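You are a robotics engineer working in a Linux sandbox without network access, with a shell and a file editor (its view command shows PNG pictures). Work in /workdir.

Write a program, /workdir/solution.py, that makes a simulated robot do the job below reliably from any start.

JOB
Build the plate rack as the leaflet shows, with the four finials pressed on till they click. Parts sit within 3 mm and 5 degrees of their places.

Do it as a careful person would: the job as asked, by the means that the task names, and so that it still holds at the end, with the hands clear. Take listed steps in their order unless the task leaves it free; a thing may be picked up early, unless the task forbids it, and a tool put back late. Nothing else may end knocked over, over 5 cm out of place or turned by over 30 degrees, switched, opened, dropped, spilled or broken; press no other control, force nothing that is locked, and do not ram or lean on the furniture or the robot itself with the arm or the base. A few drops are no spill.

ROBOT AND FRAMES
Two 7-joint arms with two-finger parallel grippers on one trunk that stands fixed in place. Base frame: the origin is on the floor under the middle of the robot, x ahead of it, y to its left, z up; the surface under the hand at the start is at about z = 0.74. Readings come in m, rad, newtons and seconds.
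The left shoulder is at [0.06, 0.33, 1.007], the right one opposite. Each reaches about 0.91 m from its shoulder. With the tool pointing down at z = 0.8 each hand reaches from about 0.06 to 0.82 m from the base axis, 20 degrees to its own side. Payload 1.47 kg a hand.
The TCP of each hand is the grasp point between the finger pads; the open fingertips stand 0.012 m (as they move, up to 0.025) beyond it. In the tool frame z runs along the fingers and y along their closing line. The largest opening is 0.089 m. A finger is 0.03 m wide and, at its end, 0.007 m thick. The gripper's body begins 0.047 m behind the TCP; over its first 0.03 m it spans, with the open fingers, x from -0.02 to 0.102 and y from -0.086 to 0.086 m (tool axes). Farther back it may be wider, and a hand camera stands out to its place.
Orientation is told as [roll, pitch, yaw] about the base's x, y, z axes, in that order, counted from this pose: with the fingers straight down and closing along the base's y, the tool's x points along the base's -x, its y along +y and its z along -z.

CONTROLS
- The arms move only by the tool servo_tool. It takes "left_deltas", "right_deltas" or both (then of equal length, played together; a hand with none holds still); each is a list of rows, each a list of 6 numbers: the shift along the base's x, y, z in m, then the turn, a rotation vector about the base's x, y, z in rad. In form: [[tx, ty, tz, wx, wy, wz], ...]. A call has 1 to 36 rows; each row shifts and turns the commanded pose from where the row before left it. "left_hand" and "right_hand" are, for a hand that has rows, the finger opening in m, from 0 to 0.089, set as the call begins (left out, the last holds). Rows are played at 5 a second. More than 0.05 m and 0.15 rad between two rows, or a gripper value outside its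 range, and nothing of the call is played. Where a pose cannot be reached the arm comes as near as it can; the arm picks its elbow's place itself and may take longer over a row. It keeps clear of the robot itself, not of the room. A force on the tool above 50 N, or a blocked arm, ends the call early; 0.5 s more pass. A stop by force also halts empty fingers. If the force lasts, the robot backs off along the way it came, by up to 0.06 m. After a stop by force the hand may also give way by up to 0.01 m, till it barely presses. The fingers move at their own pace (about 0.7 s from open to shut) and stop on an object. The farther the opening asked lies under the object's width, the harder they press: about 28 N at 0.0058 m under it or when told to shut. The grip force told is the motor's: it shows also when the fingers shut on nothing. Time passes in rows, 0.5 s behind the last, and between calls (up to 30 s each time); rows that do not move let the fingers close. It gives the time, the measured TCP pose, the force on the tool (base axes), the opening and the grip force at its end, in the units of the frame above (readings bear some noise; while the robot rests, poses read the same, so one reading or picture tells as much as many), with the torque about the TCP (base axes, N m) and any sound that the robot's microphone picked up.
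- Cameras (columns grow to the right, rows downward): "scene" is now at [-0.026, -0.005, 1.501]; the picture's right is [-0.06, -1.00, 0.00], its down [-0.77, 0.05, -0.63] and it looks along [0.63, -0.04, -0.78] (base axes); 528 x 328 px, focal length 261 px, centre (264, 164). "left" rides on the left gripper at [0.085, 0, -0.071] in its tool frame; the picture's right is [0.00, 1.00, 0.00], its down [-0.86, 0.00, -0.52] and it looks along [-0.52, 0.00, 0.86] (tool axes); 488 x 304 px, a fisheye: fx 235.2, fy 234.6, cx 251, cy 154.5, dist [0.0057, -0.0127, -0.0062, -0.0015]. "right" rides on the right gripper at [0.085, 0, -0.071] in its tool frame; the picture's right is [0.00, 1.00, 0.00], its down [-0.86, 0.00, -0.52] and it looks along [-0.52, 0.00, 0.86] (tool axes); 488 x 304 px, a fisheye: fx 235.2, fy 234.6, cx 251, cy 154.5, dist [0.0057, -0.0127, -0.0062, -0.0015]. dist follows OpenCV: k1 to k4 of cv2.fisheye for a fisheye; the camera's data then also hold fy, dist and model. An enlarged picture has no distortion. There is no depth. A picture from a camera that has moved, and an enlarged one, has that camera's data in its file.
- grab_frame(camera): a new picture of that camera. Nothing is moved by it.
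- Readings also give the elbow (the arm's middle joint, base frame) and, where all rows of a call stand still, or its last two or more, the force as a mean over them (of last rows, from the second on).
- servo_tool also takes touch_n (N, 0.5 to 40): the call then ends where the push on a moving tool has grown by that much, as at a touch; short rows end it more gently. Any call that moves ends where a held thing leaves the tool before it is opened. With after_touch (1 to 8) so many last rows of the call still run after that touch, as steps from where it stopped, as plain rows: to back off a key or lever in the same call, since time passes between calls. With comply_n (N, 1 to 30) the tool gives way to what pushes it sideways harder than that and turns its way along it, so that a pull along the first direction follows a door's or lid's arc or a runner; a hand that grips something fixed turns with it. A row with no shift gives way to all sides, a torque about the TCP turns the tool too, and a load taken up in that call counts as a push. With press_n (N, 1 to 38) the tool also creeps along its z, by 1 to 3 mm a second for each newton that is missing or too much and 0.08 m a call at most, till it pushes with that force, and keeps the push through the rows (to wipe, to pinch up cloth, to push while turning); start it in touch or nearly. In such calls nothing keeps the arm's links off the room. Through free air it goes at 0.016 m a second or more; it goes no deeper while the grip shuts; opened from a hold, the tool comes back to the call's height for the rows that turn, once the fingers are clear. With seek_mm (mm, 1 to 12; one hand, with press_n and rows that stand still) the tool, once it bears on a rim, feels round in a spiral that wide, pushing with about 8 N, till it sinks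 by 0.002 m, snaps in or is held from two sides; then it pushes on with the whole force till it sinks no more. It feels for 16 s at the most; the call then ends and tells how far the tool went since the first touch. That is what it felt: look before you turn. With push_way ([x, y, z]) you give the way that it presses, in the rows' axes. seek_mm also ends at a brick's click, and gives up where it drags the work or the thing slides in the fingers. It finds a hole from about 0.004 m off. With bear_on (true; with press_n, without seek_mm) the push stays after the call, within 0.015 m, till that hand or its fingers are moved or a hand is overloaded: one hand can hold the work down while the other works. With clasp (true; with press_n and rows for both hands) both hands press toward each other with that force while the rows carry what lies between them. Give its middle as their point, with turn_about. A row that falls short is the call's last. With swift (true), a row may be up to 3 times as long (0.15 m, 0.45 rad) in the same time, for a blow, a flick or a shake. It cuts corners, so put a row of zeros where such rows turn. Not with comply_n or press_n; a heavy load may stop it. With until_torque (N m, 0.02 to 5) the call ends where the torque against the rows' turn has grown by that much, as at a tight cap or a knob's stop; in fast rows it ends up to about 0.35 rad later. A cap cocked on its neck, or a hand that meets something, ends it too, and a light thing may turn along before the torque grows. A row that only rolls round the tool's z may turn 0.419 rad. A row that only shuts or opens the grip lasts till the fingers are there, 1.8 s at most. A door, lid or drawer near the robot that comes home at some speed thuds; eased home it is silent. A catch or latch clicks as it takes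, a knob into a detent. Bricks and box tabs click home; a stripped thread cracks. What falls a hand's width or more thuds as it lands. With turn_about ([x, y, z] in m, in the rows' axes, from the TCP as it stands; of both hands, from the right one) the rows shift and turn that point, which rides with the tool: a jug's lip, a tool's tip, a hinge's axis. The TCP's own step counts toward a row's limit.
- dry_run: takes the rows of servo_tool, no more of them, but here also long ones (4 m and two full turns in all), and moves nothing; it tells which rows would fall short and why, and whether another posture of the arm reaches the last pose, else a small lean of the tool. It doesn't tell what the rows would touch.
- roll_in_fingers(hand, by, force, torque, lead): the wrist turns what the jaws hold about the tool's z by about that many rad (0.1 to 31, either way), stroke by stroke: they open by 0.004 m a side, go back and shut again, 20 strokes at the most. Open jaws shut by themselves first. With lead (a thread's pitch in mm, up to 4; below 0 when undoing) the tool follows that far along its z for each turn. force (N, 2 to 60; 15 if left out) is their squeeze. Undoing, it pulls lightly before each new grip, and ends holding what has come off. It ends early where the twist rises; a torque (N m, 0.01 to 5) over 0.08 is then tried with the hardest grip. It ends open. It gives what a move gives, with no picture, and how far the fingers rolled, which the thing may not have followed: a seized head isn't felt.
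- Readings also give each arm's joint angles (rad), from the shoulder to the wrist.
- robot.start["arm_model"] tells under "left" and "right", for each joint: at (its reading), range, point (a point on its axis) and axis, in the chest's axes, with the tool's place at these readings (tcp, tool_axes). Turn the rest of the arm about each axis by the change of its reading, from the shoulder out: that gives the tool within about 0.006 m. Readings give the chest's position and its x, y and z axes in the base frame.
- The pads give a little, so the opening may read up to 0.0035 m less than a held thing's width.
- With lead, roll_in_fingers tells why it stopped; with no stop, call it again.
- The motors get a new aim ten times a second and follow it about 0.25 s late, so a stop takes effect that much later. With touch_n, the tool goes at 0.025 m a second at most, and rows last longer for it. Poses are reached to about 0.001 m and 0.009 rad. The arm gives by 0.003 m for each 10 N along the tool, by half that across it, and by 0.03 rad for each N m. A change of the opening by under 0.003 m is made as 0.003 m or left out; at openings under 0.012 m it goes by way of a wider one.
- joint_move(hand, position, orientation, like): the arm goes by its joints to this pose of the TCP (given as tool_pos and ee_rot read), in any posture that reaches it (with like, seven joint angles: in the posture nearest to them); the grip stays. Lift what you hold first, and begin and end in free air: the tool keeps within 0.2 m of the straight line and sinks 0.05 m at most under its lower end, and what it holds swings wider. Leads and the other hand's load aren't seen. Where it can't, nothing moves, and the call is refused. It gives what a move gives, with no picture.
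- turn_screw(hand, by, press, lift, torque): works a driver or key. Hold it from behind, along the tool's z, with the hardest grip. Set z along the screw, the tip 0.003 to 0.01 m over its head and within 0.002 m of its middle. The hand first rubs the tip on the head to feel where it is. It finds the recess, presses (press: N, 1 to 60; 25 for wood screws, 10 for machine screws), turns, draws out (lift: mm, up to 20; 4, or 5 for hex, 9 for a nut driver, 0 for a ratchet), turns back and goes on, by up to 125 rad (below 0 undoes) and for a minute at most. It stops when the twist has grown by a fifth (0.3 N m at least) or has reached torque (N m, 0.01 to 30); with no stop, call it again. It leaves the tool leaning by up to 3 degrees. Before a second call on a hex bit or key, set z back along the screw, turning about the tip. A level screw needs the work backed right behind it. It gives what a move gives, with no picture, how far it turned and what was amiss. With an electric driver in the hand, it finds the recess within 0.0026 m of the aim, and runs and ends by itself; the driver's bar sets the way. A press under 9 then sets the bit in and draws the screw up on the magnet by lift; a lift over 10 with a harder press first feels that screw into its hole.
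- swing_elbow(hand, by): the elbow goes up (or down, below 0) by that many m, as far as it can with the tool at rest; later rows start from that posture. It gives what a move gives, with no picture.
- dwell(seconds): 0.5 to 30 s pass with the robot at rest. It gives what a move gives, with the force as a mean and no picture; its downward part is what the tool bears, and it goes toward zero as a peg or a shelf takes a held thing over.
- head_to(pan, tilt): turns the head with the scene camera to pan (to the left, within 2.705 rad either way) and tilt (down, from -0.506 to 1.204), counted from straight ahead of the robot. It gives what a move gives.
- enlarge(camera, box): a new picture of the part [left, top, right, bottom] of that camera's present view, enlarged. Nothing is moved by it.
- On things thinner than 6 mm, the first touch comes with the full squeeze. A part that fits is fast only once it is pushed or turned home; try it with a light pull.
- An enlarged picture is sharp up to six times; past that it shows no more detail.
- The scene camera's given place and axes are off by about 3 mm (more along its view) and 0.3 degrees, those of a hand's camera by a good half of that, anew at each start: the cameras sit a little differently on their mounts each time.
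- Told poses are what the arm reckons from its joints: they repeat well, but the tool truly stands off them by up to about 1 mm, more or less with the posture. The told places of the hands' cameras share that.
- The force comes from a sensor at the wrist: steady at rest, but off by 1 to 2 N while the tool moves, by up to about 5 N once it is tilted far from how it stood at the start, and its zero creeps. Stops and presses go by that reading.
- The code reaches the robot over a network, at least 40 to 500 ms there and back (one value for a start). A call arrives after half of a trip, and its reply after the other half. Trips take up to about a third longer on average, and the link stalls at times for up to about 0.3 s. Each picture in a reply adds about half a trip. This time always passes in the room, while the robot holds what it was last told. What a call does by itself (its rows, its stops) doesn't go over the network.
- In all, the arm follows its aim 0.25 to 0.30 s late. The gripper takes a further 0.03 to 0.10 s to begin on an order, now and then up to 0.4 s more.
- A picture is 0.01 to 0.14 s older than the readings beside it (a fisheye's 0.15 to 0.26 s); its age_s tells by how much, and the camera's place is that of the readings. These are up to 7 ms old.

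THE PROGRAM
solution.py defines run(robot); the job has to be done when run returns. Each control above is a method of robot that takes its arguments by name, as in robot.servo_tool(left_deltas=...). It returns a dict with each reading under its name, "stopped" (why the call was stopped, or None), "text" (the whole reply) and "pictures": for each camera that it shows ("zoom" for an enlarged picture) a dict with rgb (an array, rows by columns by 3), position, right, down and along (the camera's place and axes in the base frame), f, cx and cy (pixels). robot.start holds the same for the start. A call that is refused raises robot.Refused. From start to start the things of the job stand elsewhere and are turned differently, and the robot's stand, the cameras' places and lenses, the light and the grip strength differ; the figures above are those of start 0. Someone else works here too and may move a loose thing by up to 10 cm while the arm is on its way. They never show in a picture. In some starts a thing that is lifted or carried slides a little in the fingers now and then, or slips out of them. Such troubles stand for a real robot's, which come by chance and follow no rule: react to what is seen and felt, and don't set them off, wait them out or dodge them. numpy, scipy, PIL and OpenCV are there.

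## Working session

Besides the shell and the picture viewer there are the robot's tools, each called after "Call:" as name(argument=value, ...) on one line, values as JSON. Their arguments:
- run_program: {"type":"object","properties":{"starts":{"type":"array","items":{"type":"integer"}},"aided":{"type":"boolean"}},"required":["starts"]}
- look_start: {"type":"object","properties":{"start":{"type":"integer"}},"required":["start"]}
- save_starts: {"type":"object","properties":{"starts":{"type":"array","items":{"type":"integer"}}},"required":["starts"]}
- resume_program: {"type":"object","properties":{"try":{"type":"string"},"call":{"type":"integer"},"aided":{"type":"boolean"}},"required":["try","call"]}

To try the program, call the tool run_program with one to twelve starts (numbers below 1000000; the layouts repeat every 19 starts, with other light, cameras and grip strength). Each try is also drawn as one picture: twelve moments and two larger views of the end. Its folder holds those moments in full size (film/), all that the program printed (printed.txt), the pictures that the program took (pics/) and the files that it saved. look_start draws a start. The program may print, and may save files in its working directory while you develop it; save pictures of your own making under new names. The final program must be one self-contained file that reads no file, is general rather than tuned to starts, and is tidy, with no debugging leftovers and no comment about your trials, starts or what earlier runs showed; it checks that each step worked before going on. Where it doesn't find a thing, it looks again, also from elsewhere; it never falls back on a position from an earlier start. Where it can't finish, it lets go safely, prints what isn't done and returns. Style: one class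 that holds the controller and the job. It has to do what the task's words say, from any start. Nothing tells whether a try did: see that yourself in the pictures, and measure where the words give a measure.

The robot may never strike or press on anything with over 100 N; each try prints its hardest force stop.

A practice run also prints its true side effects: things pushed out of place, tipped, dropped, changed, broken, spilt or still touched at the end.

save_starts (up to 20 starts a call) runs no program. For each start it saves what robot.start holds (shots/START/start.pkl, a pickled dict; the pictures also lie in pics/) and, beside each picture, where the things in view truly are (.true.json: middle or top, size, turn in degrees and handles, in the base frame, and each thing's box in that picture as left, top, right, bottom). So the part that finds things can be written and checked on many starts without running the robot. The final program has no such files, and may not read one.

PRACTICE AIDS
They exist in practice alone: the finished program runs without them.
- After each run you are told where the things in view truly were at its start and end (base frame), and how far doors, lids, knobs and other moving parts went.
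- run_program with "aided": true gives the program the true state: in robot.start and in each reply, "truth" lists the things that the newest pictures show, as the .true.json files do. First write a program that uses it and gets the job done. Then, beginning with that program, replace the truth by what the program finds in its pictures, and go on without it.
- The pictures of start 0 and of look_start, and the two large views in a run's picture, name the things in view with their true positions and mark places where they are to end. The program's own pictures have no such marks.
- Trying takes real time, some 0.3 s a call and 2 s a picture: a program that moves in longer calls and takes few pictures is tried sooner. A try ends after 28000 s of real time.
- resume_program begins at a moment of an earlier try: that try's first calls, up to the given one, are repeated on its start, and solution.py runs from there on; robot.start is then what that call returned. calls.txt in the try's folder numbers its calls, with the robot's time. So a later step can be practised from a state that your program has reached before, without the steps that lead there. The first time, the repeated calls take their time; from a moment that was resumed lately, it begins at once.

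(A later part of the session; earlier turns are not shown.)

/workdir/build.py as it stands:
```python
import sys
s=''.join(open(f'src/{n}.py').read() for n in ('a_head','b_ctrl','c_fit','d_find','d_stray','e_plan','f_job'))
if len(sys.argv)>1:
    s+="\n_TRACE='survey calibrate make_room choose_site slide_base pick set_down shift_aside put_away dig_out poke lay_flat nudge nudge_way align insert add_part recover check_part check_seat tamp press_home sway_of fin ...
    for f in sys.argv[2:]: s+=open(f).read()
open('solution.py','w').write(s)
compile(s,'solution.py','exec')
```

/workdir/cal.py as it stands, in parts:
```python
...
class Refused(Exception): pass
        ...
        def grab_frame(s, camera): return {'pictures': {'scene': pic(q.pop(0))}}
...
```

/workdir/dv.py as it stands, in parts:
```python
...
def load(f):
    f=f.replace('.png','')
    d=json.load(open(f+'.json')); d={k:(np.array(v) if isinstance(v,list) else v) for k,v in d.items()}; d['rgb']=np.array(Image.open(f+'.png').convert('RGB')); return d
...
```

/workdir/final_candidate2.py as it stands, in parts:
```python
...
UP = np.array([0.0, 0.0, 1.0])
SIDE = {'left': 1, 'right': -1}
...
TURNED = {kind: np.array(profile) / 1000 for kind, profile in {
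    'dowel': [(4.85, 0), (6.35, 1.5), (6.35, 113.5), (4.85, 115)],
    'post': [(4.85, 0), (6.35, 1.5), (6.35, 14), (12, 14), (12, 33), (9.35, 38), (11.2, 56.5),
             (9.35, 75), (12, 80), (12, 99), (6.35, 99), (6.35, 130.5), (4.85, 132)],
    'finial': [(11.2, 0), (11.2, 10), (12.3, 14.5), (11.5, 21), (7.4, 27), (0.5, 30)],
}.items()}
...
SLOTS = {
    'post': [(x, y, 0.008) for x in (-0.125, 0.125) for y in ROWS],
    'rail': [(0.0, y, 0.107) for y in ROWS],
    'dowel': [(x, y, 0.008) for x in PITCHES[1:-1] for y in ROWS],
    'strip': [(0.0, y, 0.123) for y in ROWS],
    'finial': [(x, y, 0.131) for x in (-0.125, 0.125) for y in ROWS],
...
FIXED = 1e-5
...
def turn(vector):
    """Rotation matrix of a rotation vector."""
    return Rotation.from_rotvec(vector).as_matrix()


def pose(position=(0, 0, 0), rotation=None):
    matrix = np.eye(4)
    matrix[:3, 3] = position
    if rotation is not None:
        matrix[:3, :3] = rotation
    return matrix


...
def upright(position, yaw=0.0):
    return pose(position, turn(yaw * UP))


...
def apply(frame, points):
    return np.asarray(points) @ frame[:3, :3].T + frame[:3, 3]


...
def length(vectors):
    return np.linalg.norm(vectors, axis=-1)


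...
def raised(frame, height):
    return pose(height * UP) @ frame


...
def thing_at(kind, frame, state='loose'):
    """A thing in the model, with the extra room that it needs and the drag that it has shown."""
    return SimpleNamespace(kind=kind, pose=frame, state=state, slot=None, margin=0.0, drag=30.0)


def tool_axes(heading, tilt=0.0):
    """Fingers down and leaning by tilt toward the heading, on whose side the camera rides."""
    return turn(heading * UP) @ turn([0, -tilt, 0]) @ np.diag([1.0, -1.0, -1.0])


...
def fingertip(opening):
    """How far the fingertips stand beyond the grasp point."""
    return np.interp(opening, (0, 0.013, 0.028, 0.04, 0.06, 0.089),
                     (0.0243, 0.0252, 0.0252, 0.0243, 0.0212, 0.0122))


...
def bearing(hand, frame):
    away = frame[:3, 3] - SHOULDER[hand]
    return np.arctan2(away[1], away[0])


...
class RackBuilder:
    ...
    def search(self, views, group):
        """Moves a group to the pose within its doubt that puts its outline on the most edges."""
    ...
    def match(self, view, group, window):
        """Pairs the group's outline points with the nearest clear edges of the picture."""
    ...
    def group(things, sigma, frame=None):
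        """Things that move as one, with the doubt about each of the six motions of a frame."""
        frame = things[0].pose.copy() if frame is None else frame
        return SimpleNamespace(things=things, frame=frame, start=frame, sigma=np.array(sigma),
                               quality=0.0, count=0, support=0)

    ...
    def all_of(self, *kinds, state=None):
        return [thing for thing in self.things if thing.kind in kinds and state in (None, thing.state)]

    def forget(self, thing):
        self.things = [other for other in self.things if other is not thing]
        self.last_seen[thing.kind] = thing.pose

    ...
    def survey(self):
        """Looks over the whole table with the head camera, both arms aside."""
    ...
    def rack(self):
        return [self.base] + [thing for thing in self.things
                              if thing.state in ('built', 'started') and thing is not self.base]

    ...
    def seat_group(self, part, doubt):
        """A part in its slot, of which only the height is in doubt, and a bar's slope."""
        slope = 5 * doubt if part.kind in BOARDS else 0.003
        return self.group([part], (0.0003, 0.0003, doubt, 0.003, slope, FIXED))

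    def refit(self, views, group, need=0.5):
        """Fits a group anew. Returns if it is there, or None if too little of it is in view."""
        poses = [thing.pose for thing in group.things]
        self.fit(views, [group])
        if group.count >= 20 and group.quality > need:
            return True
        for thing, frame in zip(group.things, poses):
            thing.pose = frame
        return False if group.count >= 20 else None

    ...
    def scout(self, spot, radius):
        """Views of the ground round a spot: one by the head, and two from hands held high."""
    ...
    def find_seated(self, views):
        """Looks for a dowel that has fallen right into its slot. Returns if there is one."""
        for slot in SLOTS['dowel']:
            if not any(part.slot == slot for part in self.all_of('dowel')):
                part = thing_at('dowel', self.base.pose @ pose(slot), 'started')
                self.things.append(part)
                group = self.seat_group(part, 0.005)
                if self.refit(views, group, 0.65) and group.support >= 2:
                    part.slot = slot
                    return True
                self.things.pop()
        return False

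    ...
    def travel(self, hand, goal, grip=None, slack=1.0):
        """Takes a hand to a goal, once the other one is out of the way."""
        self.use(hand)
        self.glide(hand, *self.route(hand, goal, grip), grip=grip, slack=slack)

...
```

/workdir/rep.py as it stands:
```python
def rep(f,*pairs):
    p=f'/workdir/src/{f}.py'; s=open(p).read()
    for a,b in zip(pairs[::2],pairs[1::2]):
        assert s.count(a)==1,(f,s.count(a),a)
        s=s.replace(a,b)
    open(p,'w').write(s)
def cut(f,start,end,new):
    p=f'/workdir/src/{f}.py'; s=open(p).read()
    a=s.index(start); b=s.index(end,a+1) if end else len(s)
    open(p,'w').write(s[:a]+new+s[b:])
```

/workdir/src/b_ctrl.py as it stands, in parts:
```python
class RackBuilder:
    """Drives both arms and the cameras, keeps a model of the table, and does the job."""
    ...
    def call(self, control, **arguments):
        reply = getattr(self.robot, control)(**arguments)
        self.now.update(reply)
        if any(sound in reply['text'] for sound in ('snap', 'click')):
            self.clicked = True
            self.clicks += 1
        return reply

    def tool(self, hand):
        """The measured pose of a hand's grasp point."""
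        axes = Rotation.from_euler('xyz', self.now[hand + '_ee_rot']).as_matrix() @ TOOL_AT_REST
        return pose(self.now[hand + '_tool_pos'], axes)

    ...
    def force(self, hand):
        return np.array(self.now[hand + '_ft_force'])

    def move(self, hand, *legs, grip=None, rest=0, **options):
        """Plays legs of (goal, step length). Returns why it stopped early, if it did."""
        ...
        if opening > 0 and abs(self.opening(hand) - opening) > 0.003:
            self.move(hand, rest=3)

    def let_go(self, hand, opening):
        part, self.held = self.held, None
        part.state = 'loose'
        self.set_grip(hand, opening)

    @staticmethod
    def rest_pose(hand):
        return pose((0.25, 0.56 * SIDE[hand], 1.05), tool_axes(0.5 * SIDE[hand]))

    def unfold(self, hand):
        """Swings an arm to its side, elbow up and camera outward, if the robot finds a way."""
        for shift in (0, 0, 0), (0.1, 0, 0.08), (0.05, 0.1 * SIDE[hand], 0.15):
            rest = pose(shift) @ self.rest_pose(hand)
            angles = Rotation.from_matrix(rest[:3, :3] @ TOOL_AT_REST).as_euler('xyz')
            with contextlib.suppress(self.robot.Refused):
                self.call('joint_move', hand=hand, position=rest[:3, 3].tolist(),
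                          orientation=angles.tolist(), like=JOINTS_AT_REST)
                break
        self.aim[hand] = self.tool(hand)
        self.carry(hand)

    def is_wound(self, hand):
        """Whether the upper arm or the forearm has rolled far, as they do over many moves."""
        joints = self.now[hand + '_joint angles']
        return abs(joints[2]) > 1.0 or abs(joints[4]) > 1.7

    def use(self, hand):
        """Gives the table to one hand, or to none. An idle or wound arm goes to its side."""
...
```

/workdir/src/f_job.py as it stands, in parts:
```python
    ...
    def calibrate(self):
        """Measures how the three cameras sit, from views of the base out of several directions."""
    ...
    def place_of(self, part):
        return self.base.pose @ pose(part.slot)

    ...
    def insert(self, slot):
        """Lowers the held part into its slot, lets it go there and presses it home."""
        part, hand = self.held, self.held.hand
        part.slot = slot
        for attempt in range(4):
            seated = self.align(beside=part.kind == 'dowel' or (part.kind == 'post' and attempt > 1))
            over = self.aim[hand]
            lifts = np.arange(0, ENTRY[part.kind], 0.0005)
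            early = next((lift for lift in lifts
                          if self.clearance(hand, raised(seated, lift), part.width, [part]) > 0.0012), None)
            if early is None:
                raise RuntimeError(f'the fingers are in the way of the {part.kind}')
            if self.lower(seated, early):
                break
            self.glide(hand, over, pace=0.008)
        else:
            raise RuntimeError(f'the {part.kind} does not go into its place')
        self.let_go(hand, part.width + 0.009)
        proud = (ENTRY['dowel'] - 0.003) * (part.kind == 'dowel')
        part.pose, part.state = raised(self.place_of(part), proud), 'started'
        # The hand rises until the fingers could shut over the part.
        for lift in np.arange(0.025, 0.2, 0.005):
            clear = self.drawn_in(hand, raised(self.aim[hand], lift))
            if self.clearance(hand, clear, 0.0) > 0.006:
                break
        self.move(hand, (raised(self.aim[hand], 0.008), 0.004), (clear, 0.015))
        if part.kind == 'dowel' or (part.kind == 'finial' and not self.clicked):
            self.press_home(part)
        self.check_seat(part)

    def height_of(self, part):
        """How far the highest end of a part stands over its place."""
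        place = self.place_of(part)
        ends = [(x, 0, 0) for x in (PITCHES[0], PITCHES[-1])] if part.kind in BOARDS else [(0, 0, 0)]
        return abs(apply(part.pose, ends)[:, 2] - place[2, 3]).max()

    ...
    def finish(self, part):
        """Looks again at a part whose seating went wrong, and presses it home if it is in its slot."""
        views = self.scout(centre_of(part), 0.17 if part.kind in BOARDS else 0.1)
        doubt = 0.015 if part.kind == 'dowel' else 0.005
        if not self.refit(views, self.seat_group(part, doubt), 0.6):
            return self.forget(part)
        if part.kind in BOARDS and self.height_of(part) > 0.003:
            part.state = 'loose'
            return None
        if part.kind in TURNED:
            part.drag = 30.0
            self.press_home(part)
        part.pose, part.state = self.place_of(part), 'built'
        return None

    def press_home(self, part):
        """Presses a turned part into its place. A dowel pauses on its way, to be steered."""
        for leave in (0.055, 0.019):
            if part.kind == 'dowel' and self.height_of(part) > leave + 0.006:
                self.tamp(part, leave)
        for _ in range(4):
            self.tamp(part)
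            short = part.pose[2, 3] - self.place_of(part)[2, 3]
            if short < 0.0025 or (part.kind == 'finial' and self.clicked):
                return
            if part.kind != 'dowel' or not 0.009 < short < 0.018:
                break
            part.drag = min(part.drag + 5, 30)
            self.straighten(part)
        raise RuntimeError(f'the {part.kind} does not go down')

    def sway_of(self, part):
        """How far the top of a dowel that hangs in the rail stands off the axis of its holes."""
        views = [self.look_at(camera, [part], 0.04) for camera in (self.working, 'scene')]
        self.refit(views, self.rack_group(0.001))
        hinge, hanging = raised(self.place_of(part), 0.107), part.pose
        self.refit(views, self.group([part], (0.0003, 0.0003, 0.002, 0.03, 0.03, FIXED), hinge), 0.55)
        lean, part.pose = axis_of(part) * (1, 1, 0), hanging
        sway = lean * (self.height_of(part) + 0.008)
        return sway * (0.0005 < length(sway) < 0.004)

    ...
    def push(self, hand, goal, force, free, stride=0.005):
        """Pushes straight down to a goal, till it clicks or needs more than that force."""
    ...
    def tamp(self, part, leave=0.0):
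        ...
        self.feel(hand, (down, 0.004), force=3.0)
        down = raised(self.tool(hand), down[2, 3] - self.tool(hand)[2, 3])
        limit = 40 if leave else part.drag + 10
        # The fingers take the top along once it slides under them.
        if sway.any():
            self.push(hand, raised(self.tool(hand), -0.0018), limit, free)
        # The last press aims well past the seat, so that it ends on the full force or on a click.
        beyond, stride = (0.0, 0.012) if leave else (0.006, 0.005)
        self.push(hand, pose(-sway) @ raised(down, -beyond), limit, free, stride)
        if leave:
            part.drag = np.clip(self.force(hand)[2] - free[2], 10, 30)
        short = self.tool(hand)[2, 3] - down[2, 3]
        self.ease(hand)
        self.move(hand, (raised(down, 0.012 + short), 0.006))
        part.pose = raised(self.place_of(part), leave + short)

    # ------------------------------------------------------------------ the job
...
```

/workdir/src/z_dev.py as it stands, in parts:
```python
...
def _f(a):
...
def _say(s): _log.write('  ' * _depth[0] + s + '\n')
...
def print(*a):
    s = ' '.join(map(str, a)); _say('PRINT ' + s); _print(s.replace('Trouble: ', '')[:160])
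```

```bash
cd /workdir && python3 - <<'E'
import pickle,numpy as np,cv2
from PIL import Image
o=pickle.load(open('p215.pkl','rb'))
print(' | '.join(f"{n} {t:.0f} {f.split('_')[0]} "+('S%d'%d['f'] if d['position'][2]>1.4 else ' '.join(f'{x:.3f}' for x in d['position'])) for n,t,f,d in o if 860<n<930))
P='runs/035_start215/pics/%s_zoom.png'
def im(n,box=None):
    a=np.array(Image.open(P%n).convert('RGB'))
    if box: a=a[box[1]:box[3],box[0]:box[2]]
    return cv2.resize(a,(int(a.shape[1]*440/a.shape[0]),440),interpolation=cv2.INTER_CUBIC)
r1=np.hstack([im(1010),im(1011,(150,40,380,300)),im(1041)]); r2=np.hstack([im(1084,(150,40,380,300)),im(1086),im(1089)])
w=max(r1.shape[1],r2.shape[1])
Image.fromarray(np.vstack([np.pad(r,((0,0),(0,w-r.shape[1]),(0,0))) for r in (r1,r2)])).save('m215.png')
E
```

```text
882 1588 939 0.610 0.217 0.991 | 883 1588 940 S1013 | 917 1650 975 0.628 0.127 0.978 | 918 1651 976 S1013
```

View /workdir/m215.png

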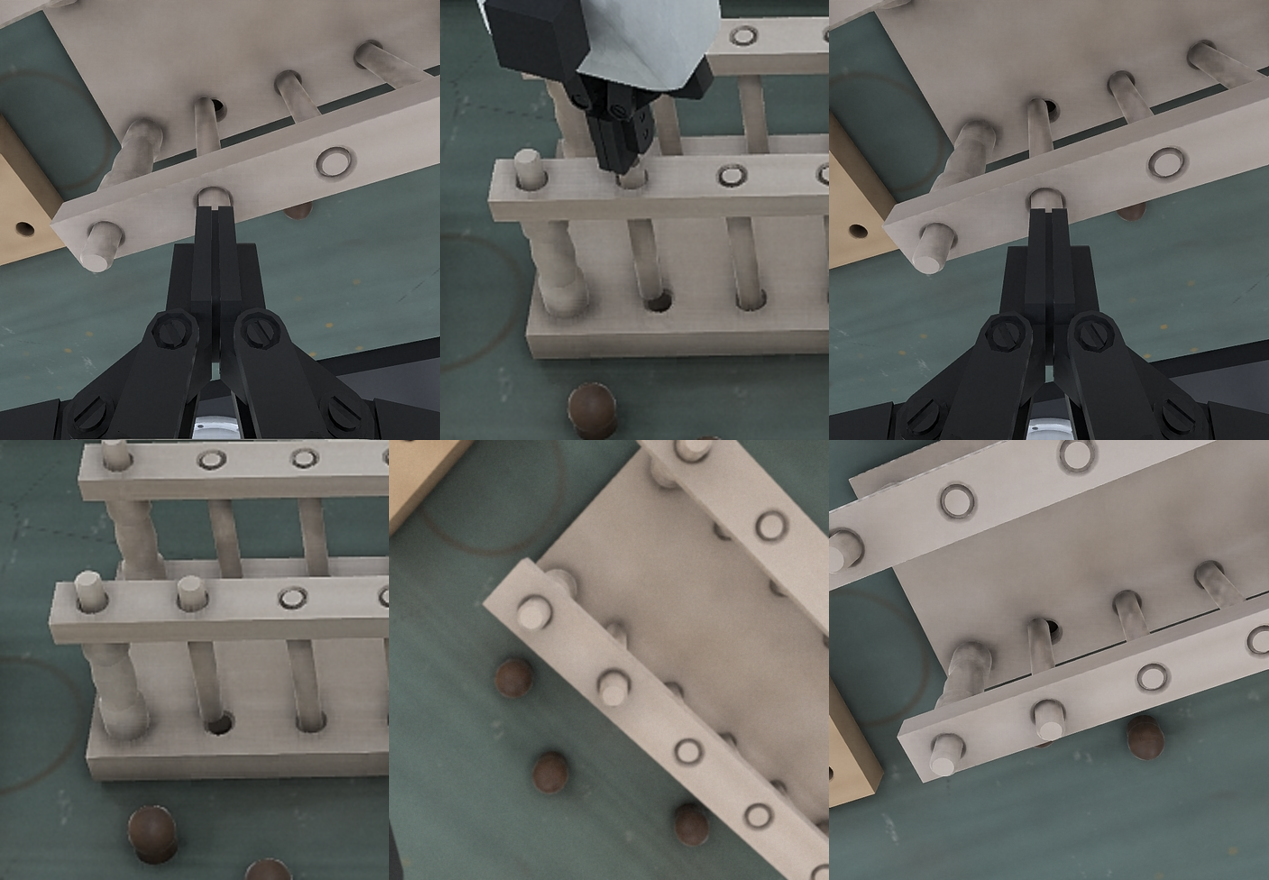

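```bash
cd /workdir && python3 - <<'E'
import re,glob,numpy as np
n=0; sw=[]
for f in sorted(glob.glob('runs/02[4-9]*/trace.txt')+glob.glob('runs/03*/trace.txt')):
    L=open(f).read().split('\n'); ev=''
    for i,l in enumerate(L):
        s=l.strip()
        if s.startswith('press_home dowel'): n+=1; ev+=' |' 
        elif s.startswith('straighten'): ev+='S'
        elif 'does not go down' in s: ev+='X'
        elif s.startswith('finish dowel'): ev+=' F'
        elif s.startswith('sway_of'):
            m=re.search(r'q(\S+) n(\d+) d\[ *(\S+) +(\S+) +(\S+) +(\S+) +(\S+) +(\S+) *\]',L[i+2]); z=float(re.search(r'@\[\S+ \S+ (\S+)',s).group(1))
            if m: sw.append((z-.748,float(m.group(1)),np.hypot(float(m.group(6)),float(m.group(7)))))
    if 'S' in ev or 'X' in ev: print(f.split('/')[1],ev)
print(n,'presses'); sw=np.array(sw)
for lo,hi in((.04,.08),(.016,.04),(0,.016)):
    a=sw[(sw[:,0]>lo)&(sw[:,0]<=hi)]; print(lo,hi,len(a),'q',np.percentile(a[:,1],[1,10,50]).round(2),'lean mrad',np.percentile(a[:,2],[10,50,75,90,97,100]).round(0))
E
python3 - <<'E'
import pickle
o=pickle.load(open('/workdir/p215.pkl','rb'))
print(' | '.join(f"{n} {t:.0f} {f.split('_')[0]} "+('S%d'%d['f'] if d['position'][2]>1.4 else ' '.join(f'{x:.3f}' for x in d['position'])) for n,t,f,d in o if 790<n<890))
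E
cat mkres.py
```

```text
024_start76  |S |SSS | | | | | |
024_start97  | | | |SSSSX F |SSSSX F |S | | |
025_start100  | | | |S | | |
025_start102  |SSSSX F | | | | | | |
025_start103  | |SSSSX F | | | | |
026_start115  | | |S | | | | |
026_start116  | | | |SSSSX F |SSS | | | |
027_start122  | |SSSSX F |S | | | | | |
027_start128  | | |SS |SSSSX F |S | | | |
028_start133  | | |SSSSX F | | | | | |
028_start135  | | |SSSSX F |S |S | | | |
028_start136  | | | |X F | | | | |
029_start8  | |SS |SS | | | | |
411 presses
0.04 0.08 280 q [0.4  0.72 0.83] lean mrad [ 5. 13. 19. 27. 34. 61.]
0.016 0.04 400 q [0.66 0.75 0.84] lean mrad [ 4. 11. 18. 26. 45. 65.]
0 0.016 57 q [0.63 0.78 0.84] lean mrad [33. 46. 54. 59. 69. 75.]
793 1424 848 0.674 0.173 1.089 | 795 1437 850 0.549 0.368 0.845 | 796 1437 851 S1013 | 803 1456 859 0.443 0.287 0.981 | 804 1457 860 S1013 | 809 1466 865 0.438 0.307 0.996 | 812 1478 868 0.481 0.284 1.017 | 818 1489 874 0.537 0.191 1.103 | 819 1489 875 S1013 | 821 1493 877 0.586 0.191 1.103 | 822 1493 878 S1013 | 858 1556 915 0.603 0.210 1.036 | 859 1556 916 S1013 | 882 1588 939 0.610 0.217 0.991 | 883 1588 940 S1013
# mkres.py state.pkl [code] : dev solution that resumes from a pickled controller state
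import sys,base64,zlib,subprocess
subprocess.run(['python3','build.py','dev'],check=True)
b=base64.b64encode(zlib.compress(open(sys.argv[1],'rb').read())).decode()
code=sys.argv[2] if len(sys.argv)>2 else 'S.assemble()'
open('solution.py','a').write(f'''
def _run(robot):
    import base64, zlib
    st = _pk.loads(zlib.decompress(base64.b64decode("{b}")))
    S = RackBuilder(SimpleNamespace(start=dict(st['now'], pictures=st['lens'])))
    S.__dict__.update(st); S.robot = robot
    {code}
''')
```

```bash
cd /workdir && cat > stall.py <<'E'
import re,sys
for run in sys.argv[1:]:
    L=open(f'runs/{run}/trace.txt').read().split('\n')
    x=next(i for i,l in enumerate(L) if 'does not go down' in l)
    a=max(i for i in range(x) if L[i].strip().startswith('press_home')); b=next(i for i in range(x,len(L)) if L[i].strip().startswith('pick'))
    print('==',run); cur=''; F=[]
    def flush():
        global cur,F
        if cur: print(cur,' '.join(F[-6:]))
        cur='';F=[]
    for i in range(a,b):
        s=L[i].strip()
        if s.startswith(('tamp','straighten','finish','PRINT')): flush(); cur=re.sub(r' dowel@\[\S+ \S+ (\S+) .*\]',r' \1',s)[:34].split(' t=')[0]
        m=re.match(r'#\d+ (\w) n\d+ \S* *\[(\S+) (\S+) (\S+) h(\S+) t(\S+)\] F\[ *(\S+) +(\S+) +(\S+) *\]',s)
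        if m and float(m.group(9))>2.5: F.append(f"{m.group(1)}{1000*float(m.group(4)):.1f}/{float(m.group(9)):.0f}")
        if s.startswith('sway_of'):
            g=re.search(r'q(\S+) n(\d+) d\[ *(\S+) +(\S+) +(\S+) +(\S+) +(\S+) +(\S+) *\]',L[i+2]); cur+=f' lean({g.group(6)},{g.group(7)})q{g.group(1)}'
    flush()
E
python3 stall.py 028_start133 028_start135 027_start128 027_start122 026_start116 025_start102
```

```text
== 028_start133
tamp 0.8599 0.0550 l990.5/17 l985.1/17 l974.3/17 l962.4/17 l950.3/17 l945.4/17
tamp 0.8029 0.0190 lean(-6.5,0.2)q0.91 l942.2/16 l939.2/16 l933.7/17 l923.4/17 l912.0/18 l906.8/17
tamp 0.7653 lean(-30.9,9.7)q0.93 l906.4/16 l904.1/16 l903.4/19 l903.4/22 l903.5/25 l903.5/28
straighten 0.7620 
tamp 0.7620 lean(-33.7,11.2)q0.86 l902.2/25 l902.3/28 l902.3/27 l902.2/31 l902.2/32 l902.2/34
straighten 0.7617 
tamp 0.7617 lean(-32.1,11.8)q0.86 l902.4/27 l902.4/29 l902.4/31 l902.2/33 l902.3/35 l902.3/38
straighten 0.7618 
tamp 0.7618 lean(-44.3,11.9)q0.83 l902.5/27 l902.3/31 l902.3/33 l902.2/36 l902.1/39 l902.7/3
straighten 0.7622 
PRINT Trouble: the dowel does not  
finish 0.7622 
tamp 0.7600 lean(-26.2,11.7)q0.84 l888.0/29 l887.9/31 l887.9/33 l887.9/35 l887.8/35 l887.7/38
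== 028_start135
tamp 0.8600 0.0550 r993.0/19 r989.4/19 r981.8/19 r969.8/19 r958.1/19 r945.7/19
tamp 0.8032 0.0190 lean(0.2,-1.5)q0.01 r944.7/19 r941.8/19 r935.5/18 r924.6/19 r912.6/19 r907.5/19
tamp 0.7660 lean(-29.1,-22.1)q0.93 r907.1/19 r905.5/19 r902.8/19 r902.7/26 r903.0/29 r902.5/32
straighten 0.7610 
tamp 0.7610 lean(-61.7,-13.5)q0.81 l903.5/25 l903.4/27 l903.4/28 l903.4/30 l903.5/32 l903.4/34
straighten 0.7619 
tamp 0.7619 lean(-46.9,-13.3)q0.77 l903.7/23 l903.6/26 l903.6/29 l903.6/32 l903.6/34 l903.2/38
straighten 0.7624 
tamp 0.7624 lean(-48.,-5.2)q0.85 l903.5/26 l903.5/28 l903.5/32 l903.5/35 l903.4/38 l903.9/3
straighten 0.7624 
PRINT Trouble: the dowel does not  
finish 0.7624 
tamp 0.7602 lean(-51.3,-4.9)q0.54 r900.5/25 r900.5/28 r900.5/33 r900.4/36 r900.3/40 r900.2/44
straighten 0.7597 
tamp 0.7597 lean(-27.4,-11.)q0.82 l888.7/27 l888.7/29 l888.8/30 l888.7/31 l888.7/34 l888.7/36
== 027_start128
tamp 0.8601 0.0550 l994.2/26 l987.4/26 l976.0/26 l964.4/26 l952.0/26 l944.5/26
tamp 0.8030 0.0190 lean(-26.,-2.1)q0.85 l942.1/25 l939.8/25 l935.5/26 l926.6/26 l914.3/26 l907.8/26
tamp 0.7673 lean(-14.3,-0.7)q0.82 l907.7/24 l905.2/25 l902.2/27 l902.1/34 l902.1/37 l902.5/3
straighten 0.7616 
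tamp 0.7616 lean(-68.2,18.6)q0.80 l902.4/33 l902.3/35 l902.3/38 l902.3/39 l902.2/42 l902.6/3
straighten 0.7617 
tamp 0.7617 lean(-29.8,16.)q0.80 l902.5/30 l902.4/32 l902.4/35 l902.4/36 l902.4/39 l902.4/41
straighten 0.7619 
tamp 0.7619 lean(-55.7,14.2)q0.79 l902.4/32 l902.3/33 l902.3/36 l902.3/38 l902.3/40 l902.3/42
straighten 0.7618 
PRINT Trouble: the dowel does not  
finish 0.7618 
tamp 0.7618 lean(-57.2,16.1)q0.81 l902.3/28 l902.3/31 l902.3/34 l902.3/37 l902.2/40 l902.4/3
straighten 0.7617 
tamp 0.7617 lean(-36.1,13.7)q0.84 l887.5/31 l887.6/31 l887.5/33 l887.5/35 l887.5/35 l887.6/37
== 027_start122
tamp 0.8602 0.0550 r995.0/29 r987.7/29 r975.9/29 r963.5/28 r952.4/29 r945.1/29
tamp 0.8026 0.0190 lean(-23.,17.)q0.94 r941.3/28 r938.5/28 r933.2/28 r922.8/30 r910.7/28 r908.6/29
tamp 0.7671 lean(-60.5,-22.7)q0.91 r908.5/28 r908.4/30 r907.4/31 r903.9/31 r904.2/37 r903.9/40
straighten 0.7624 
tamp 0.7624 lean(-52.2,-36.2)q0.84 l902.5/22 l902.4/25 l902.3/28 l902.3/31 l902.3/34 l902.7/3
straighten 0.7612 
tamp 0.7612 lean(-51.1,-27.2)q0.85 l902.5/25 l902.5/28 l902.4/31 l902.3/34 l902.4/37 l902.9/3
straighten 0.7614 
tamp 0.7614 lean(-64.6,-20.1)q0.78 l902.6/25 l902.6/28 l902.6/31 l902.4/34 l902.4/37 l902.9/3
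straighten 0.7614 
PRINT Trouble: the dowel does not  
finish 0.7614 
tamp 0.7605 lean(-39.3,-13.6)q0.85 r904.0/28 r903.8/30 r904.3/33 r904.1/36 r904.0/40 r904.2/4
straighten 0.7627 
tamp 0.7627 lean(-53.3,-19.4)q0.81 l901.8/26 l901.3/27 l898.9/28 l893.4/27 l888.8/27 l888.0/29
== 026_start116
tamp 0.8599 0.0550 l994.3/29 l989.1/29 l979.0/29 l966.4/29 l954.3/29 l944.2/29
tamp 0.8027 0.0190 lean(-12.8,2.)q0.92 l943.8/29 l941.9/29 l938.5/28 l932.3/29 l920.3/29 l907.9/29
tamp 0.7664 lean(-5.,-8.8)q0.86 l905.0/29 l902.7/29 l902.3/34 l902.2/37 l902.2/40 l902.6/3
straighten 0.7617 
tamp 0.7617 lean(-53.,18.)q0.86 l902.3/29 l902.3/32 l902.5/35 l902.5/38 l902.5/41 l902.6/5
straighten 0.7621 
tamp 0.7621 lean(-46.3,20.9)q0.81 l902.2/28 l902.2/32 l902.2/35 l902.2/38 l902.1/41 l902.4/5
straighten 0.7619 
tamp 0.7619 lean(-52.3,14.4)q0.82 l902.4/28 l902.3/32 l902.3/35 l902.1/38 l901.9/41 l902.2/4
straighten 0.7617 
PRINT Trouble: the dowel does not  
finish 0.7617 
tamp 0.7603 lean(-34.5,13.3)q0.87 l902.1/29 l902.1/32 l902.2/35 l902.2/39 l902.1/41 l902.5/4
straighten 0.7616 
tamp 0.7616 lean(-53.7,8.4)q0.81 l902.4/29 l902.2/32 l902.2/35 l902.3/38 l902.3/42 l902.5/4
straighten 0.7618 
tamp 0.7618 lean(-57.,9.8)q0.80 l902.3/32 l902.3/34 l902.2/36 l902.2/38 l902.2/41 l902.2/42
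straighten 0.7617 
tamp 0.7617 lean(-43.4,7.6)q0.87 l887.6/34 l887.6/35 l887.6/37 l887.6/39 l887.6/40 l887.9/4
== 025_start102
tamp 0.8602 0.0190 l964.7/24 l952.4/24 l940.3/24 l927.3/23 l915.6/23 l908.3/24
tamp 0.7668 lean(-42.6,29.1)q0.88 l907.2/23 l905.1/24 l902.2/24 l902.4/30 l902.3/33 l902.3/36
straighten 0.7618 
tamp 0.7618 lean(-25.7,19.2)q0.86 l902.2/20 l902.1/23 l902.1/26 l902.1/29 l902.1/32 l902.1/35
straighten 0.7616 
tamp 0.7616 lean(-40.2,20.1)q0.84 l902.2/19 l902.1/23 l902.1/26 l902.2/29 l902.3/32 l902.2/35
straighten 0.7617 
tamp 0.7617 lean(-37.3,15.7)q0.88 l902.4/20 l902.4/23 l902.1/26 l902.2/29 l902.1/32 l902.0/35
straighten 0.7615 
PRINT Trouble: the dowel does not  
finish 0.7615 
tamp 0.7597 lean(-37.8,7.5)q0.88 r899.6/22 r898.5/23 r896.5/23 r892.0/23 r886.5/23 r886.2/24
```

```bash
cd /workdir && cat > ed26.py <<'E'
from rep import *
rep('f_job',
"""        self.push(hand, pose(-sway) @ raised(down, -beyond), limit, free, stride)
        if leave:
            part.drag = np.clip(self.force(hand)[2] - free[2], 10, 30)
""",
"""        self.push(hand, pose(-sway) @ raised(down, -beyond), limit, free, stride)
        if leave:
            part.drag = np.clip(self.force(hand)[2] - free[2], 10, 30)
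        for radius in (0.004, 0.006):
            if not leave and self.is_on_rim(part, self.tool(hand)[2, 3] - down[2, 3]):
                self.stir(hand, radius)
                self.push(hand, raised(down, -beyond), limit, free)
""",
"""            if part.kind != 'dowel' or not 0.009 < short < 0.018:
""",
"""            if not self.is_on_rim(part, short):
""",
'''    def sway_of(self, part):
''',
'''    @staticmethod
    def is_on_rim(part, short):
        """Whether a part that stops so far short of its place is a dowel beside the base's hole."""
        return part.kind == 'dowel' and 0.009 < short < 0.018

    def stir(self, hand, radius):
        """Leads a pressed dowel's top round a circle, so that the rail draws its foot to the middle."""
        middle = raised(self.aim[hand], 0.002)
        ring = [pose(radius * turn(angle * UP)[:, 0]) @ middle for angle in np.arange(13) * np.pi / 6]
        self.move(hand, *[(step, 0.002) for step in [middle, *ring, middle]])

    def sway_of(self, part):
''',
"""        doubt = 0.015 if part.kind == 'dowel' else 0.005
        if not self.refit(views, self.seat_group(part, doubt), 0.6):
            return self.forget(part)
""",
"""        group = self.hanging_group(part, 0.015) if part.kind == 'dowel' else self.seat_group(part, 0.005)
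        if not self.refit(views, group, 0.6):
            return self.forget(part)
""",
"""        if part.kind in TURNED:
            part.drag = 30.0
""",
"""        if part.kind in TURNED:
            part.pose, part.drag = raised(self.place_of(part), self.height_of(part)), 30.0
""",
"""        hinge, hanging = raised(self.place_of(part), 0.107), part.pose
        self.refit(views, self.group([part], (0.0003, 0.0003, 0.002, 0.03, 0.03, FIXED), hinge), 0.55)
""",
"""        hanging = part.pose
        self.refit(views, self.hanging_group(part, 0.002), 0.55)
""")
rep('d_find',
'''    def refit(self, views, group, need=0.5):
''',
'''    def hanging_group(self, part, doubt):
        """A dowel in a rail, which may lean in the play of the rail's hole."""
        hinge = raised(self.place_of(part), 0.107)
        return self.group([part], (0.0003, 0.0003, doubt, 0.03, 0.03, FIXED), hinge)

    def refit(self, views, group, need=0.5):
''')
rep('d_stray',
"""                self.things.append(part)
                group = self.seat_group(part, 0.005)
                if self.refit(views, group, 0.65) and group.support >= 2:
                    part.slot = slot
                    return True
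""",
"""                part.slot = slot
                self.things.append(part)
                group = self.hanging_group(part, 0.01)
                if self.refit(views, group, 0.65) and group.support >= 2:
                    return True
""",
'''"""Looks for a dowel that has fallen right into its slot. Returns if there is one."""''',
'''"""Looks for a dowel that stands in an open slot, or nearly. Returns if there is one."""''')
E
python3 ed26.py
cat > res215.py <<'E'


def _run(robot):
    r = robot.dwell(seconds=0.5)
    pics = {c: robot.grab_frame(camera=c)['pictures'][c] for c in ('scene', 'left', 'right')}
    S = RackBuilder(SimpleNamespace(start=dict(r, pictures=pics), Refused=robot.Refused)); S.robot = robot
    for h in SIDE: _say(f"{h} joints {r[h + '_joint angles']} elbow {r[h + '_elbow']} tool {_f(S.tool(h))}")
    if r['time'] > 2000:
        for k in range(3):
            S.unfold('left'); _say(f"unfold {S.now['left_joint angles']} {S.now['left_elbow']} {_f(S.tool('left'))} {S.now['text'][:300]}")
        return
    B = upright((0.601, 0.081, 0.74), np.radians(91))
    S.base = thing_at('base', B, 'built'); rack = []
    for kind in ('post', 'rail', 'dowel'):
        for slot in SLOTS[kind]:
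            t = thing_at(kind, B @ pose(slot), 'built'); t.slot = slot; rack.append(t)
    d = min((t for t in rack if t.kind == 'dowel'), key=lambda t: length(t.pose[:2, 3] - (0.551, 0.155)))
    d.pose, d.state = raised(d.pose, 0.013), 'started'
    S.things = [S.base] + rack
    S.survey(); S.things = [t for t in S.things if t.state != 'stored']; keep = S.things
    S.calibrate(); S.things = keep
    for t in rack: t.pose = raised(S.place_of(t), 0.013 * (t is d))
    S.site = S.base.pose; S.survey()
    _pk.dump({k: v for k, v in S.__dict__.items() if k not in ('robot', 'skins', 'troubles')}, open('state.pkl', 'wb'))
    S.things = [t for t in S.things if t is not d]
    views = S.scout(S.base.pose[:3, 3] + 0.02 * UP, 0.2)
    _say(f'SEATED {S.find_seated(views)} {_f(S.things[-1])}')
    if len(S.all_of('dowel')) < 8: S.things.append(d)
    S.finish(S.all_of('dowel', state='started')[0])
    S.use(None); S.survey()
E
sed -i 's/sway_of find_seated/sway_of stir find_seated/' build.py && python3 build.py dev res215.py && sed -n '/def calibrate/,/self.table = /p' src/f_job.py | head -20
```

```text
    def calibrate(self):
        """Measures how the three cameras sit, from views of the base out of several directions."""
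        base = self.base
        # The base may leave the table in this fit, since the head camera's distance is in doubt.
        found = self.group([base], (0.008, 0.008, 0.008, FIXED, FIXED, 0.02))
        matches = self.fit([self.look_at('scene', [base])], [found])
        base.pose = found.start
        for hand in ('right', 'left'):
            for offs in ((-1.0, -0.7, -0.4), (0.0,), (1.0, 0.7, 0.4)):
                tools = (self.vantage(hand, apply(base.pose, 0.022 * UP), off) for off in offs)
                tool = next((tool for tool in tools if tool is not None), None)
                if tool is None:
                    continue
                self.travel(hand, tool, grip=0.089)
                view = self.look_at(hand, [base])
                found = self.group([base], (0.005, 0.005, 0.003, 0.005, 0.005, 0.01))
                seen = self.fit([view], [found])
                if found.quality < 0.6 or length(base.pose[:3, 3] - found.start[:3, 3]) > 0.015:
                    base.pose = found.start
                    raise RuntimeError('the base is not where it was seen')
```

Call:
resume_program(try="035_start215", call=1016, aided=true)

```text
start 215: the program ran to its end; ended at 1833 s after 11 calls; force stops 6, the hardest at 71 N; side effects: none; picture: runs/036_start215/film.png
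truly, at the start (base frame, m): plate rack base middle [0.705, 0.132, 0.751], turned -92.0 degrees; corner post middle [0.603, 0.469, 0.818], turned -90.0 degrees; corner post middle [0.603, 0.423, 0.818], turned -90.0 degrees; corner post middle [0.603, 0.377, 0.818], turned -90.0 degrees; corner post middle [0.603, 0.331, 0.818], turned -90.0 degrees; dowel middle [0.555, 0.469, 0.804], turned -90.0 degrees; dowel middle [0.555, 0.423, 0.804], turned -90.0 degrees; dowel middle [0.555, 0.377, 0.804], turned -90.0 degrees; dowel middle [0.555, 0.331, 0.804], turned -90.0 degrees; dowel middle [0.507, 0.469, 0.804], turned -90.0 degrees; dowel middle [0.507, 0.423, 0.804], turned -90.0 degrees; dowel middle [0.507, 0.377, 0.804], turned -90.0 degrees; dowel middle [0.507, 0.331, 0.804], turned -90.0 degrees; drilled top rail middle [0.552, -0.143, 0.76], turned 173.0 degrees; walnut cap strip middle [0.615, -0.239, 0.756], turned 0.0 degrees; drilled top rail middle [0.588, -0.375, 0.748], turned -15.0 degrees
truly, at the end (base frame, m): plate rack base middle [0.603, 0.115, 0.751], turned -85.0 degrees; corner post middle [0.603, 0.469, 0.818], turned -90.0 degrees; corner post middle [0.603, 0.423, 0.818], turned -90.0 degrees; corner post middle [0.577, 0.237, 0.774], turned -86.0 degrees; corner post middle [0.637, 0.062, 0.774], turned -152.0 degrees; dowel middle [0.555, 0.469, 0.804], turned -90.0 degrees; dowel middle [0.555, 0.423, 0.804], turned -90.0 degrees; dowel middle [0.55, 0.382, 0.804], turned -79.0 degrees; dowel middle [0.55, 0.336, 0.804], turned -102.0 degrees; dowel middle [0.507, 0.469, 0.804], turned -90.0 degrees; dowel middle [0.507, 0.423, 0.804], turned -90.0 degrees; dowel middle [0.507, 0.377, 0.804], turned -90.0 degrees; dowel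 middle [0.502, 0.334, 0.804], turned -89.0 degrees; drilled top rail middle [0.557, -0.147, 0.76], turned 172.0 degrees; walnut cap strip middle [0.615, -0.239, 0.756], turned 0.0 degrees; drilled top rail middle [0.361, -0.343, 0.748], turned 1.0 degrees
~~~~~~~~~~~~~~^^^^^
  File "solution.py", line 1034, in find_base
    raise RuntimeError('the base is not to be seen')
RuntimeError: the base is not to be seen

real 14 cpu 6 MB 203
```

```bash
cd /workdir; python3 - <<'E'
import pickle,numpy as np,cv2,glob
from PIL import Image
o=pickle.load(open('p215.pkl','rb'))
print(' | '.join(f"{n} {t:.0f} "+('S%d'%d['f'] if d['position'][2]>1.4 else ' '.join(f'{x:.3f}' for x in d['position'])) for n,t,f,d in o if 1195<n<1372 and not 1352<n<1359))
f=sorted(glob.glob('runs/035_start215/film/*.png')); print(f[7:])
a=[np.array(Image.open(x).convert('RGB')) for x in (f[7],f[9])]
z=[np.array(Image.open('runs/035_start215/pics/%s.png'%[q for n,t,q,d in o if n==k][0]).convert('RGB')) for k in (1340,1342,1345)]
z=[cv2.resize(x,(int(x.shape[1]*330/x.shape[0]),330)) for x in z]
r=[np.hstack([cv2.resize(x,(600,373)) for x in a]),np.hstack(z)]; w=max(x.shape[1] for x in r)
Image.fromarray(np.vstack([np.pad(x,((0,0),(0,w-x.shape[1]),(0,0))) for x in r])).save('m215.png')
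E
sed -n '/def can_reach/,/def route/p' src/e_plan.py | head -40; grep -n "def reachable" -A14 src/a_head.py
```

```text
1196 2383 S781 | 1198 2389 0.611 0.221 1.129 | 1201 2400 0.702 0.099 1.102 | 1203 2406 S1013 | 1205 2413 0.601 0.209 1.115 | 1209 2427 0.676 0.108 1.095 | 1211 2434 S781 | 1213 2440 0.612 0.221 1.127 | 1217 2455 0.703 0.099 1.102 | 1219 2465 S828 | 1221 2470 0.596 0.021 1.119 | 1224 2480 0.597 0.139 1.120 | 1226 2488 S1013 | 1228 2494 0.733 0.147 1.131 | 1231 2506 0.853 0.189 1.110 | 1233 2515 S907 | 1235 2521 0.705 0.103 1.138 | 1238 2532 0.780 0.059 1.129 | 1240 2541 S862 | 1242 2548 0.531 0.315 1.126 | 1245 2559 0.800 0.496 1.103 | 1247 2566 S611 | 1249 2572 0.376 0.227 1.136 | 1252 2582 0.495 0.103 1.103 | 1254 2587 S1013 | 1256 2594 0.601 0.209 1.124 | 1259 2604 0.677 0.108 1.102 | 1261 2611 S781 | 1263 2617 0.611 0.221 1.129 | 1267 2632 0.703 0.100 1.103 | 1269 2638 S1013 | 1271 2644 0.600 0.209 1.115 | 1274 2655 0.677 0.108 1.095 | 1276 2661 S781 | 1278 2668 0.611 0.221 1.130 | 1281 2678 0.703 0.100 1.102 | 1283 2688 S828 | 1285 2693 0.597 0.021 1.121 | 1288 2703 0.597 0.140 1.120 | 1290 2712 S1013 | 1292 2718 0.730 0.142 1.133 | 1295 2729 0.851 0.184 1.113 | 1297 2738 S907 | 1299 2745 0.705 0.104 1.138 | 1302 2756 0.780 0.059 1.129 | 1304 2765 S862 | 1306 2772 0.532 0.314 1.125 | 1309 2783 0.800 0.495 1.104 | 1311 2791 S611 | 1313 2797 0.376 0.226 1.135 | 1316 2807 0.495 0.103 1.103 | 1318 2814 S900 | 1320 2820 0.671 0.167 1.139 | 1323 2832 0.816 0.149 1.119 | 1325 2838 S1013 | 1327 2845 0.600 0.210 1.119 | 1331 2860 0.677 0.107 1.099 | 1333 2866 S778 | 1335 2872 0.611 0.220 1.130 | 1338 2883 0.701 0.099 1.102 | 1340 2889 S1013 | 1342 2896 0.601 0.209 1.115 | 1345 2907 0.677 0.109 1.095 | 1352 2928 S197 | 1359 2935 S1013 | 1361 2941 0.601 0.210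 1.117 | 1364 2952 0.677 0.108 1.095 | 1371 2973 S197
['runs/035_start215/film/07_2123s.png', 'runs/035_start215/film/08_2500s.png', 'runs/035_start215/film/09_2928s.png', 'runs/035_start215/film/10_3067s.png', 'runs/035_start215/film/11_3159s.png']
    def can_reach(self, hand, tool):
        """Whether a pose is in reach, and not like one that has failed."""
        return reachable(hand, tool) and not any(
            hand == other and apart(tool, failed) < 0.02 for other, failed in self.shunned)

    def part_skin(self, kind, frame):
        if kind not in self.skins:
            self.skins[kind] = np.concatenate([skin(solid, 0.01) for solid in solids(kind, np.eye(4))])
        return apply(frame, self.skins[kind])

    @staticmethod
    def drawn_in(hand, tool):
        """The pose, brought toward the shoulder until the arm reaches it."""
        tool = tool.copy()
        while stretch(hand, tool) > 0.638:
            tool[:3, 3] -= 0.002 * unit(tool[:3, 3] - SHOULDER[hand])
        return tool

    def route(self, hand, goal, opening=None):
262:def reachable(hand, tool, longest=0.636):
263-    """Whether the arm takes the tool there, clear of the trunk and of the other arm at rest."""
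264-    if not (0.2 < stretch(hand, tool) < longest and tool[2, 2] < -0.1 and abs(heading_of(tool)) < 2.6
265-            and abs(heading_of(tool) - bearing(hand, tool)) < 2.0):
266-        return False
267-    wrist = wrist_of(hand, tool)
268-    return (SIDE[hand] * tool[1, 3] > 0.05 - 0.7 * tool[0, 3]
269-            and (wrist[0] > 0.17 or SIDE[hand] * wrist[1] > 0.45))
270-
271-
272-def grips(kind):
273-    """Ways to hold a part: the tool's pose in its frame, the width held, and how unhandy it is.
274-
275-    The usual ones come from above; the others are for parts that lie on their sides.
276-    """
```

View /workdir/m215.png

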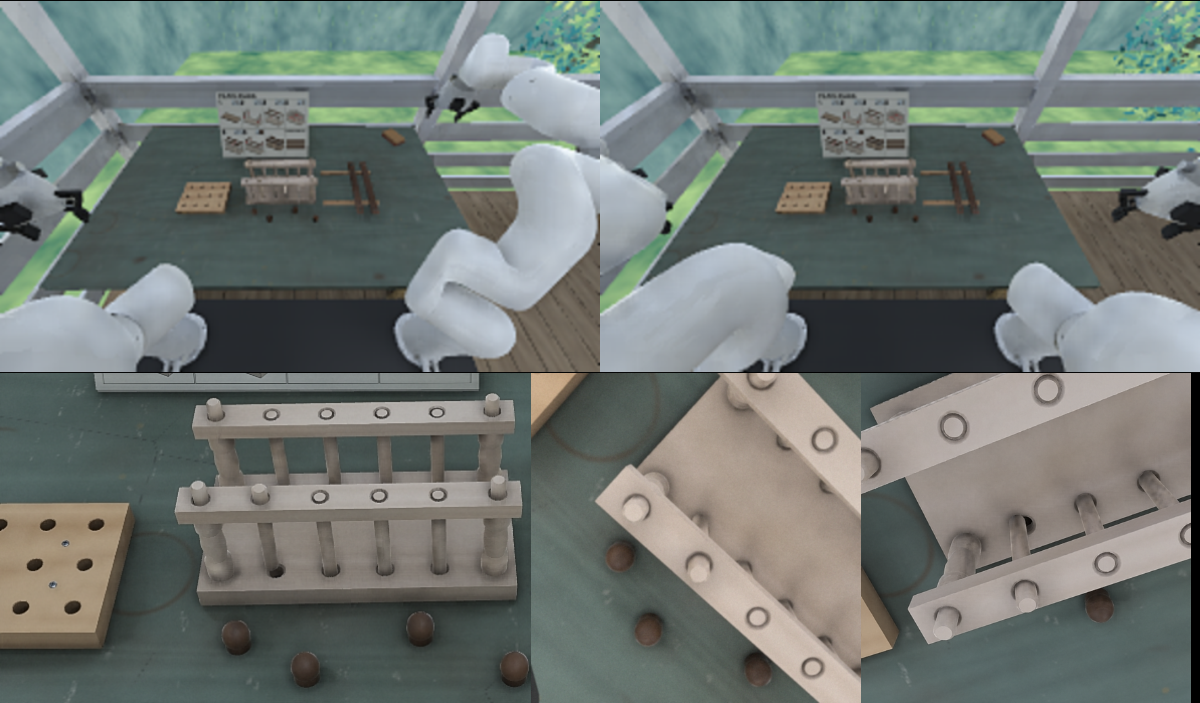

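```bash
cd /workdir && cat > probe2.py <<'E'


def _run(robot):
    S = RackBuilder(robot)
    for h in ('right', 'left'): S.unfold(h)
    S.call('head_to', pan=0.0, tilt=0.87); S.call('dwell', seconds=0.5); S.survey()
    S.base.pose = B = upright((0.601, 0.081, 0.74), np.radians(91))
    for kind in ('post', 'rail', 'dowel'):
        for slot in SLOTS[kind]:
            t = thing_at(kind, B @ pose(slot), 'built'); t.slot = slot; S.things.append(t)
    d = min(S.all_of('dowel', state='built'), key=lambda t: length(t.pose[:2, 3] - (0.551, 0.155)))
    S.look = lambda *a: None; S.refit = lambda *a: True
    def J(tag):
        _say(f"J {tag} " + ' '.join(f"{h[0]}{np.round(S.now[h + '_joint angles'], 1).tolist()}" for h in SIDE))
    un = S.unfold
    def unfold(h):
        J('before unfold ' + h); un(h); J('after unfold ' + _f(S.tool(h)))
    S.unfold = unfold
    A, C = (0.55, 0.155, 0.76), (0.601, 0.081, 0.76); e = S.table_edge
    far = [(0.6, -0.04, .76), (0.69, 0.09, .76), (0.65, 0.42, .76), (e + .14, .18, .76), (e + .48, .18, .76)]
    rest = [(e + x, y, .76) for y in (-.18, .52, -.52) for x in (.14, .48)]
    for spot in [A, A] + far + rest + [A, C] * 6 + far + [A, C] * 2 + far + [A, C, A]:
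        S.scout(np.array(spot), 0.2); J(f'{np.round(spot[:2], 2)}')
    place = S.place_of(d); down = pose(apply(place, 0.115 * UP) + fingertip(0) * UP, tool_axes(bearing('left', place), 0))
    try: S.travel('left', raised(down, 0.02), grip=0.0)
    except RuntimeError as t: print(t)
    J('tamp'); print(S.now['text'][-200:])
E
python3 build.py dev probe2.py
```

```text
(no output)
```

Call:
run_program(starts=[215], aided=true)

```text
start 215: the program ran to its end; ended at 857 s after 181 calls; force stops 0; side effects: none; picture: runs/037_start215/film.png
truly, at the start (base frame, m): plate rack base middle [0.705, 0.132, 0.751], turned -92.0 degrees; corner post middle [0.603, 0.469, 0.818], turned -90.0 degrees; corner post middle [0.603, 0.423, 0.818], turned -90.0 degrees; corner post middle [0.603, 0.377, 0.818], turned -90.0 degrees; corner post middle [0.603, 0.331, 0.818], turned -90.0 degrees; dowel middle [0.555, 0.469, 0.804], turned -90.0 degrees; dowel middle [0.555, 0.423, 0.804], turned -90.0 degrees; dowel middle [0.555, 0.377, 0.804], turned -90.0 degrees; dowel middle [0.555, 0.331, 0.804], turned -90.0 degrees; dowel middle [0.507, 0.469, 0.804], turned -90.0 degrees; dowel middle [0.507, 0.423, 0.804], turned -90.0 degrees; dowel middle [0.507, 0.377, 0.804], turned -90.0 degrees; dowel middle [0.507, 0.331, 0.804], turned -90.0 degrees; drilled top rail middle [0.552, -0.143, 0.76], turned 173.0 degrees; walnut cap strip middle [0.615, -0.239, 0.756], turned 0.0 degrees; drilled top rail middle [0.588, -0.375, 0.748], turned -15.0 degrees
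truly, at the end (base frame, m): plate rack base middle [0.705, 0.132, 0.751], turned -92.0 degrees; corner post middle [0.603, 0.469, 0.818], turned -90.0 degrees; corner post middle [0.603, 0.423, 0.818], turned -90.0 degrees; corner post middle [0.603, 0.377, 0.818], turned -90.0 degrees; corner post middle [0.603, 0.331, 0.818], turned -90.0 degrees; dowel middle [0.555, 0.469, 0.804], turned -90.0 degrees; dowel middle [0.555, 0.423, 0.804], turned -90.0 degrees; dowel middle [0.555, 0.377, 0.804], turned -90.0 degrees; dowel middle [0.555, 0.331, 0.804], turned -90.0 degrees; dowel middle [0.507, 0.469, 0.804], turned -90.0 degrees; dowel middle [0.507, 0.423, 0.804], turned -90.0 degrees; dowel middle [0.507, 0.377, 0.804], turned -90.0 degrees; dowel middle [0.507, 0.331, 0.804], turned -90.0 degrees; drilled top rail middle [0.552, -0.143, 0.76], turned 173.0 degrees; walnut cap strip middle [0.615, -0.239, 0.756], turned 0.0 degrees; drilled top rail middle [0.588, -0.375, 0.748], turned -15.0 degrees

left joints allow a turn about the tool's z of: [2.967, -3.84]
chest position: [-0.0001, 0.0001, 1.007]
chest axes: [[1.0, 0.0, 0.0], [0.0, 1.0, 0.0], [0.0, 0.
real 515 cpu 29 MB 213
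```

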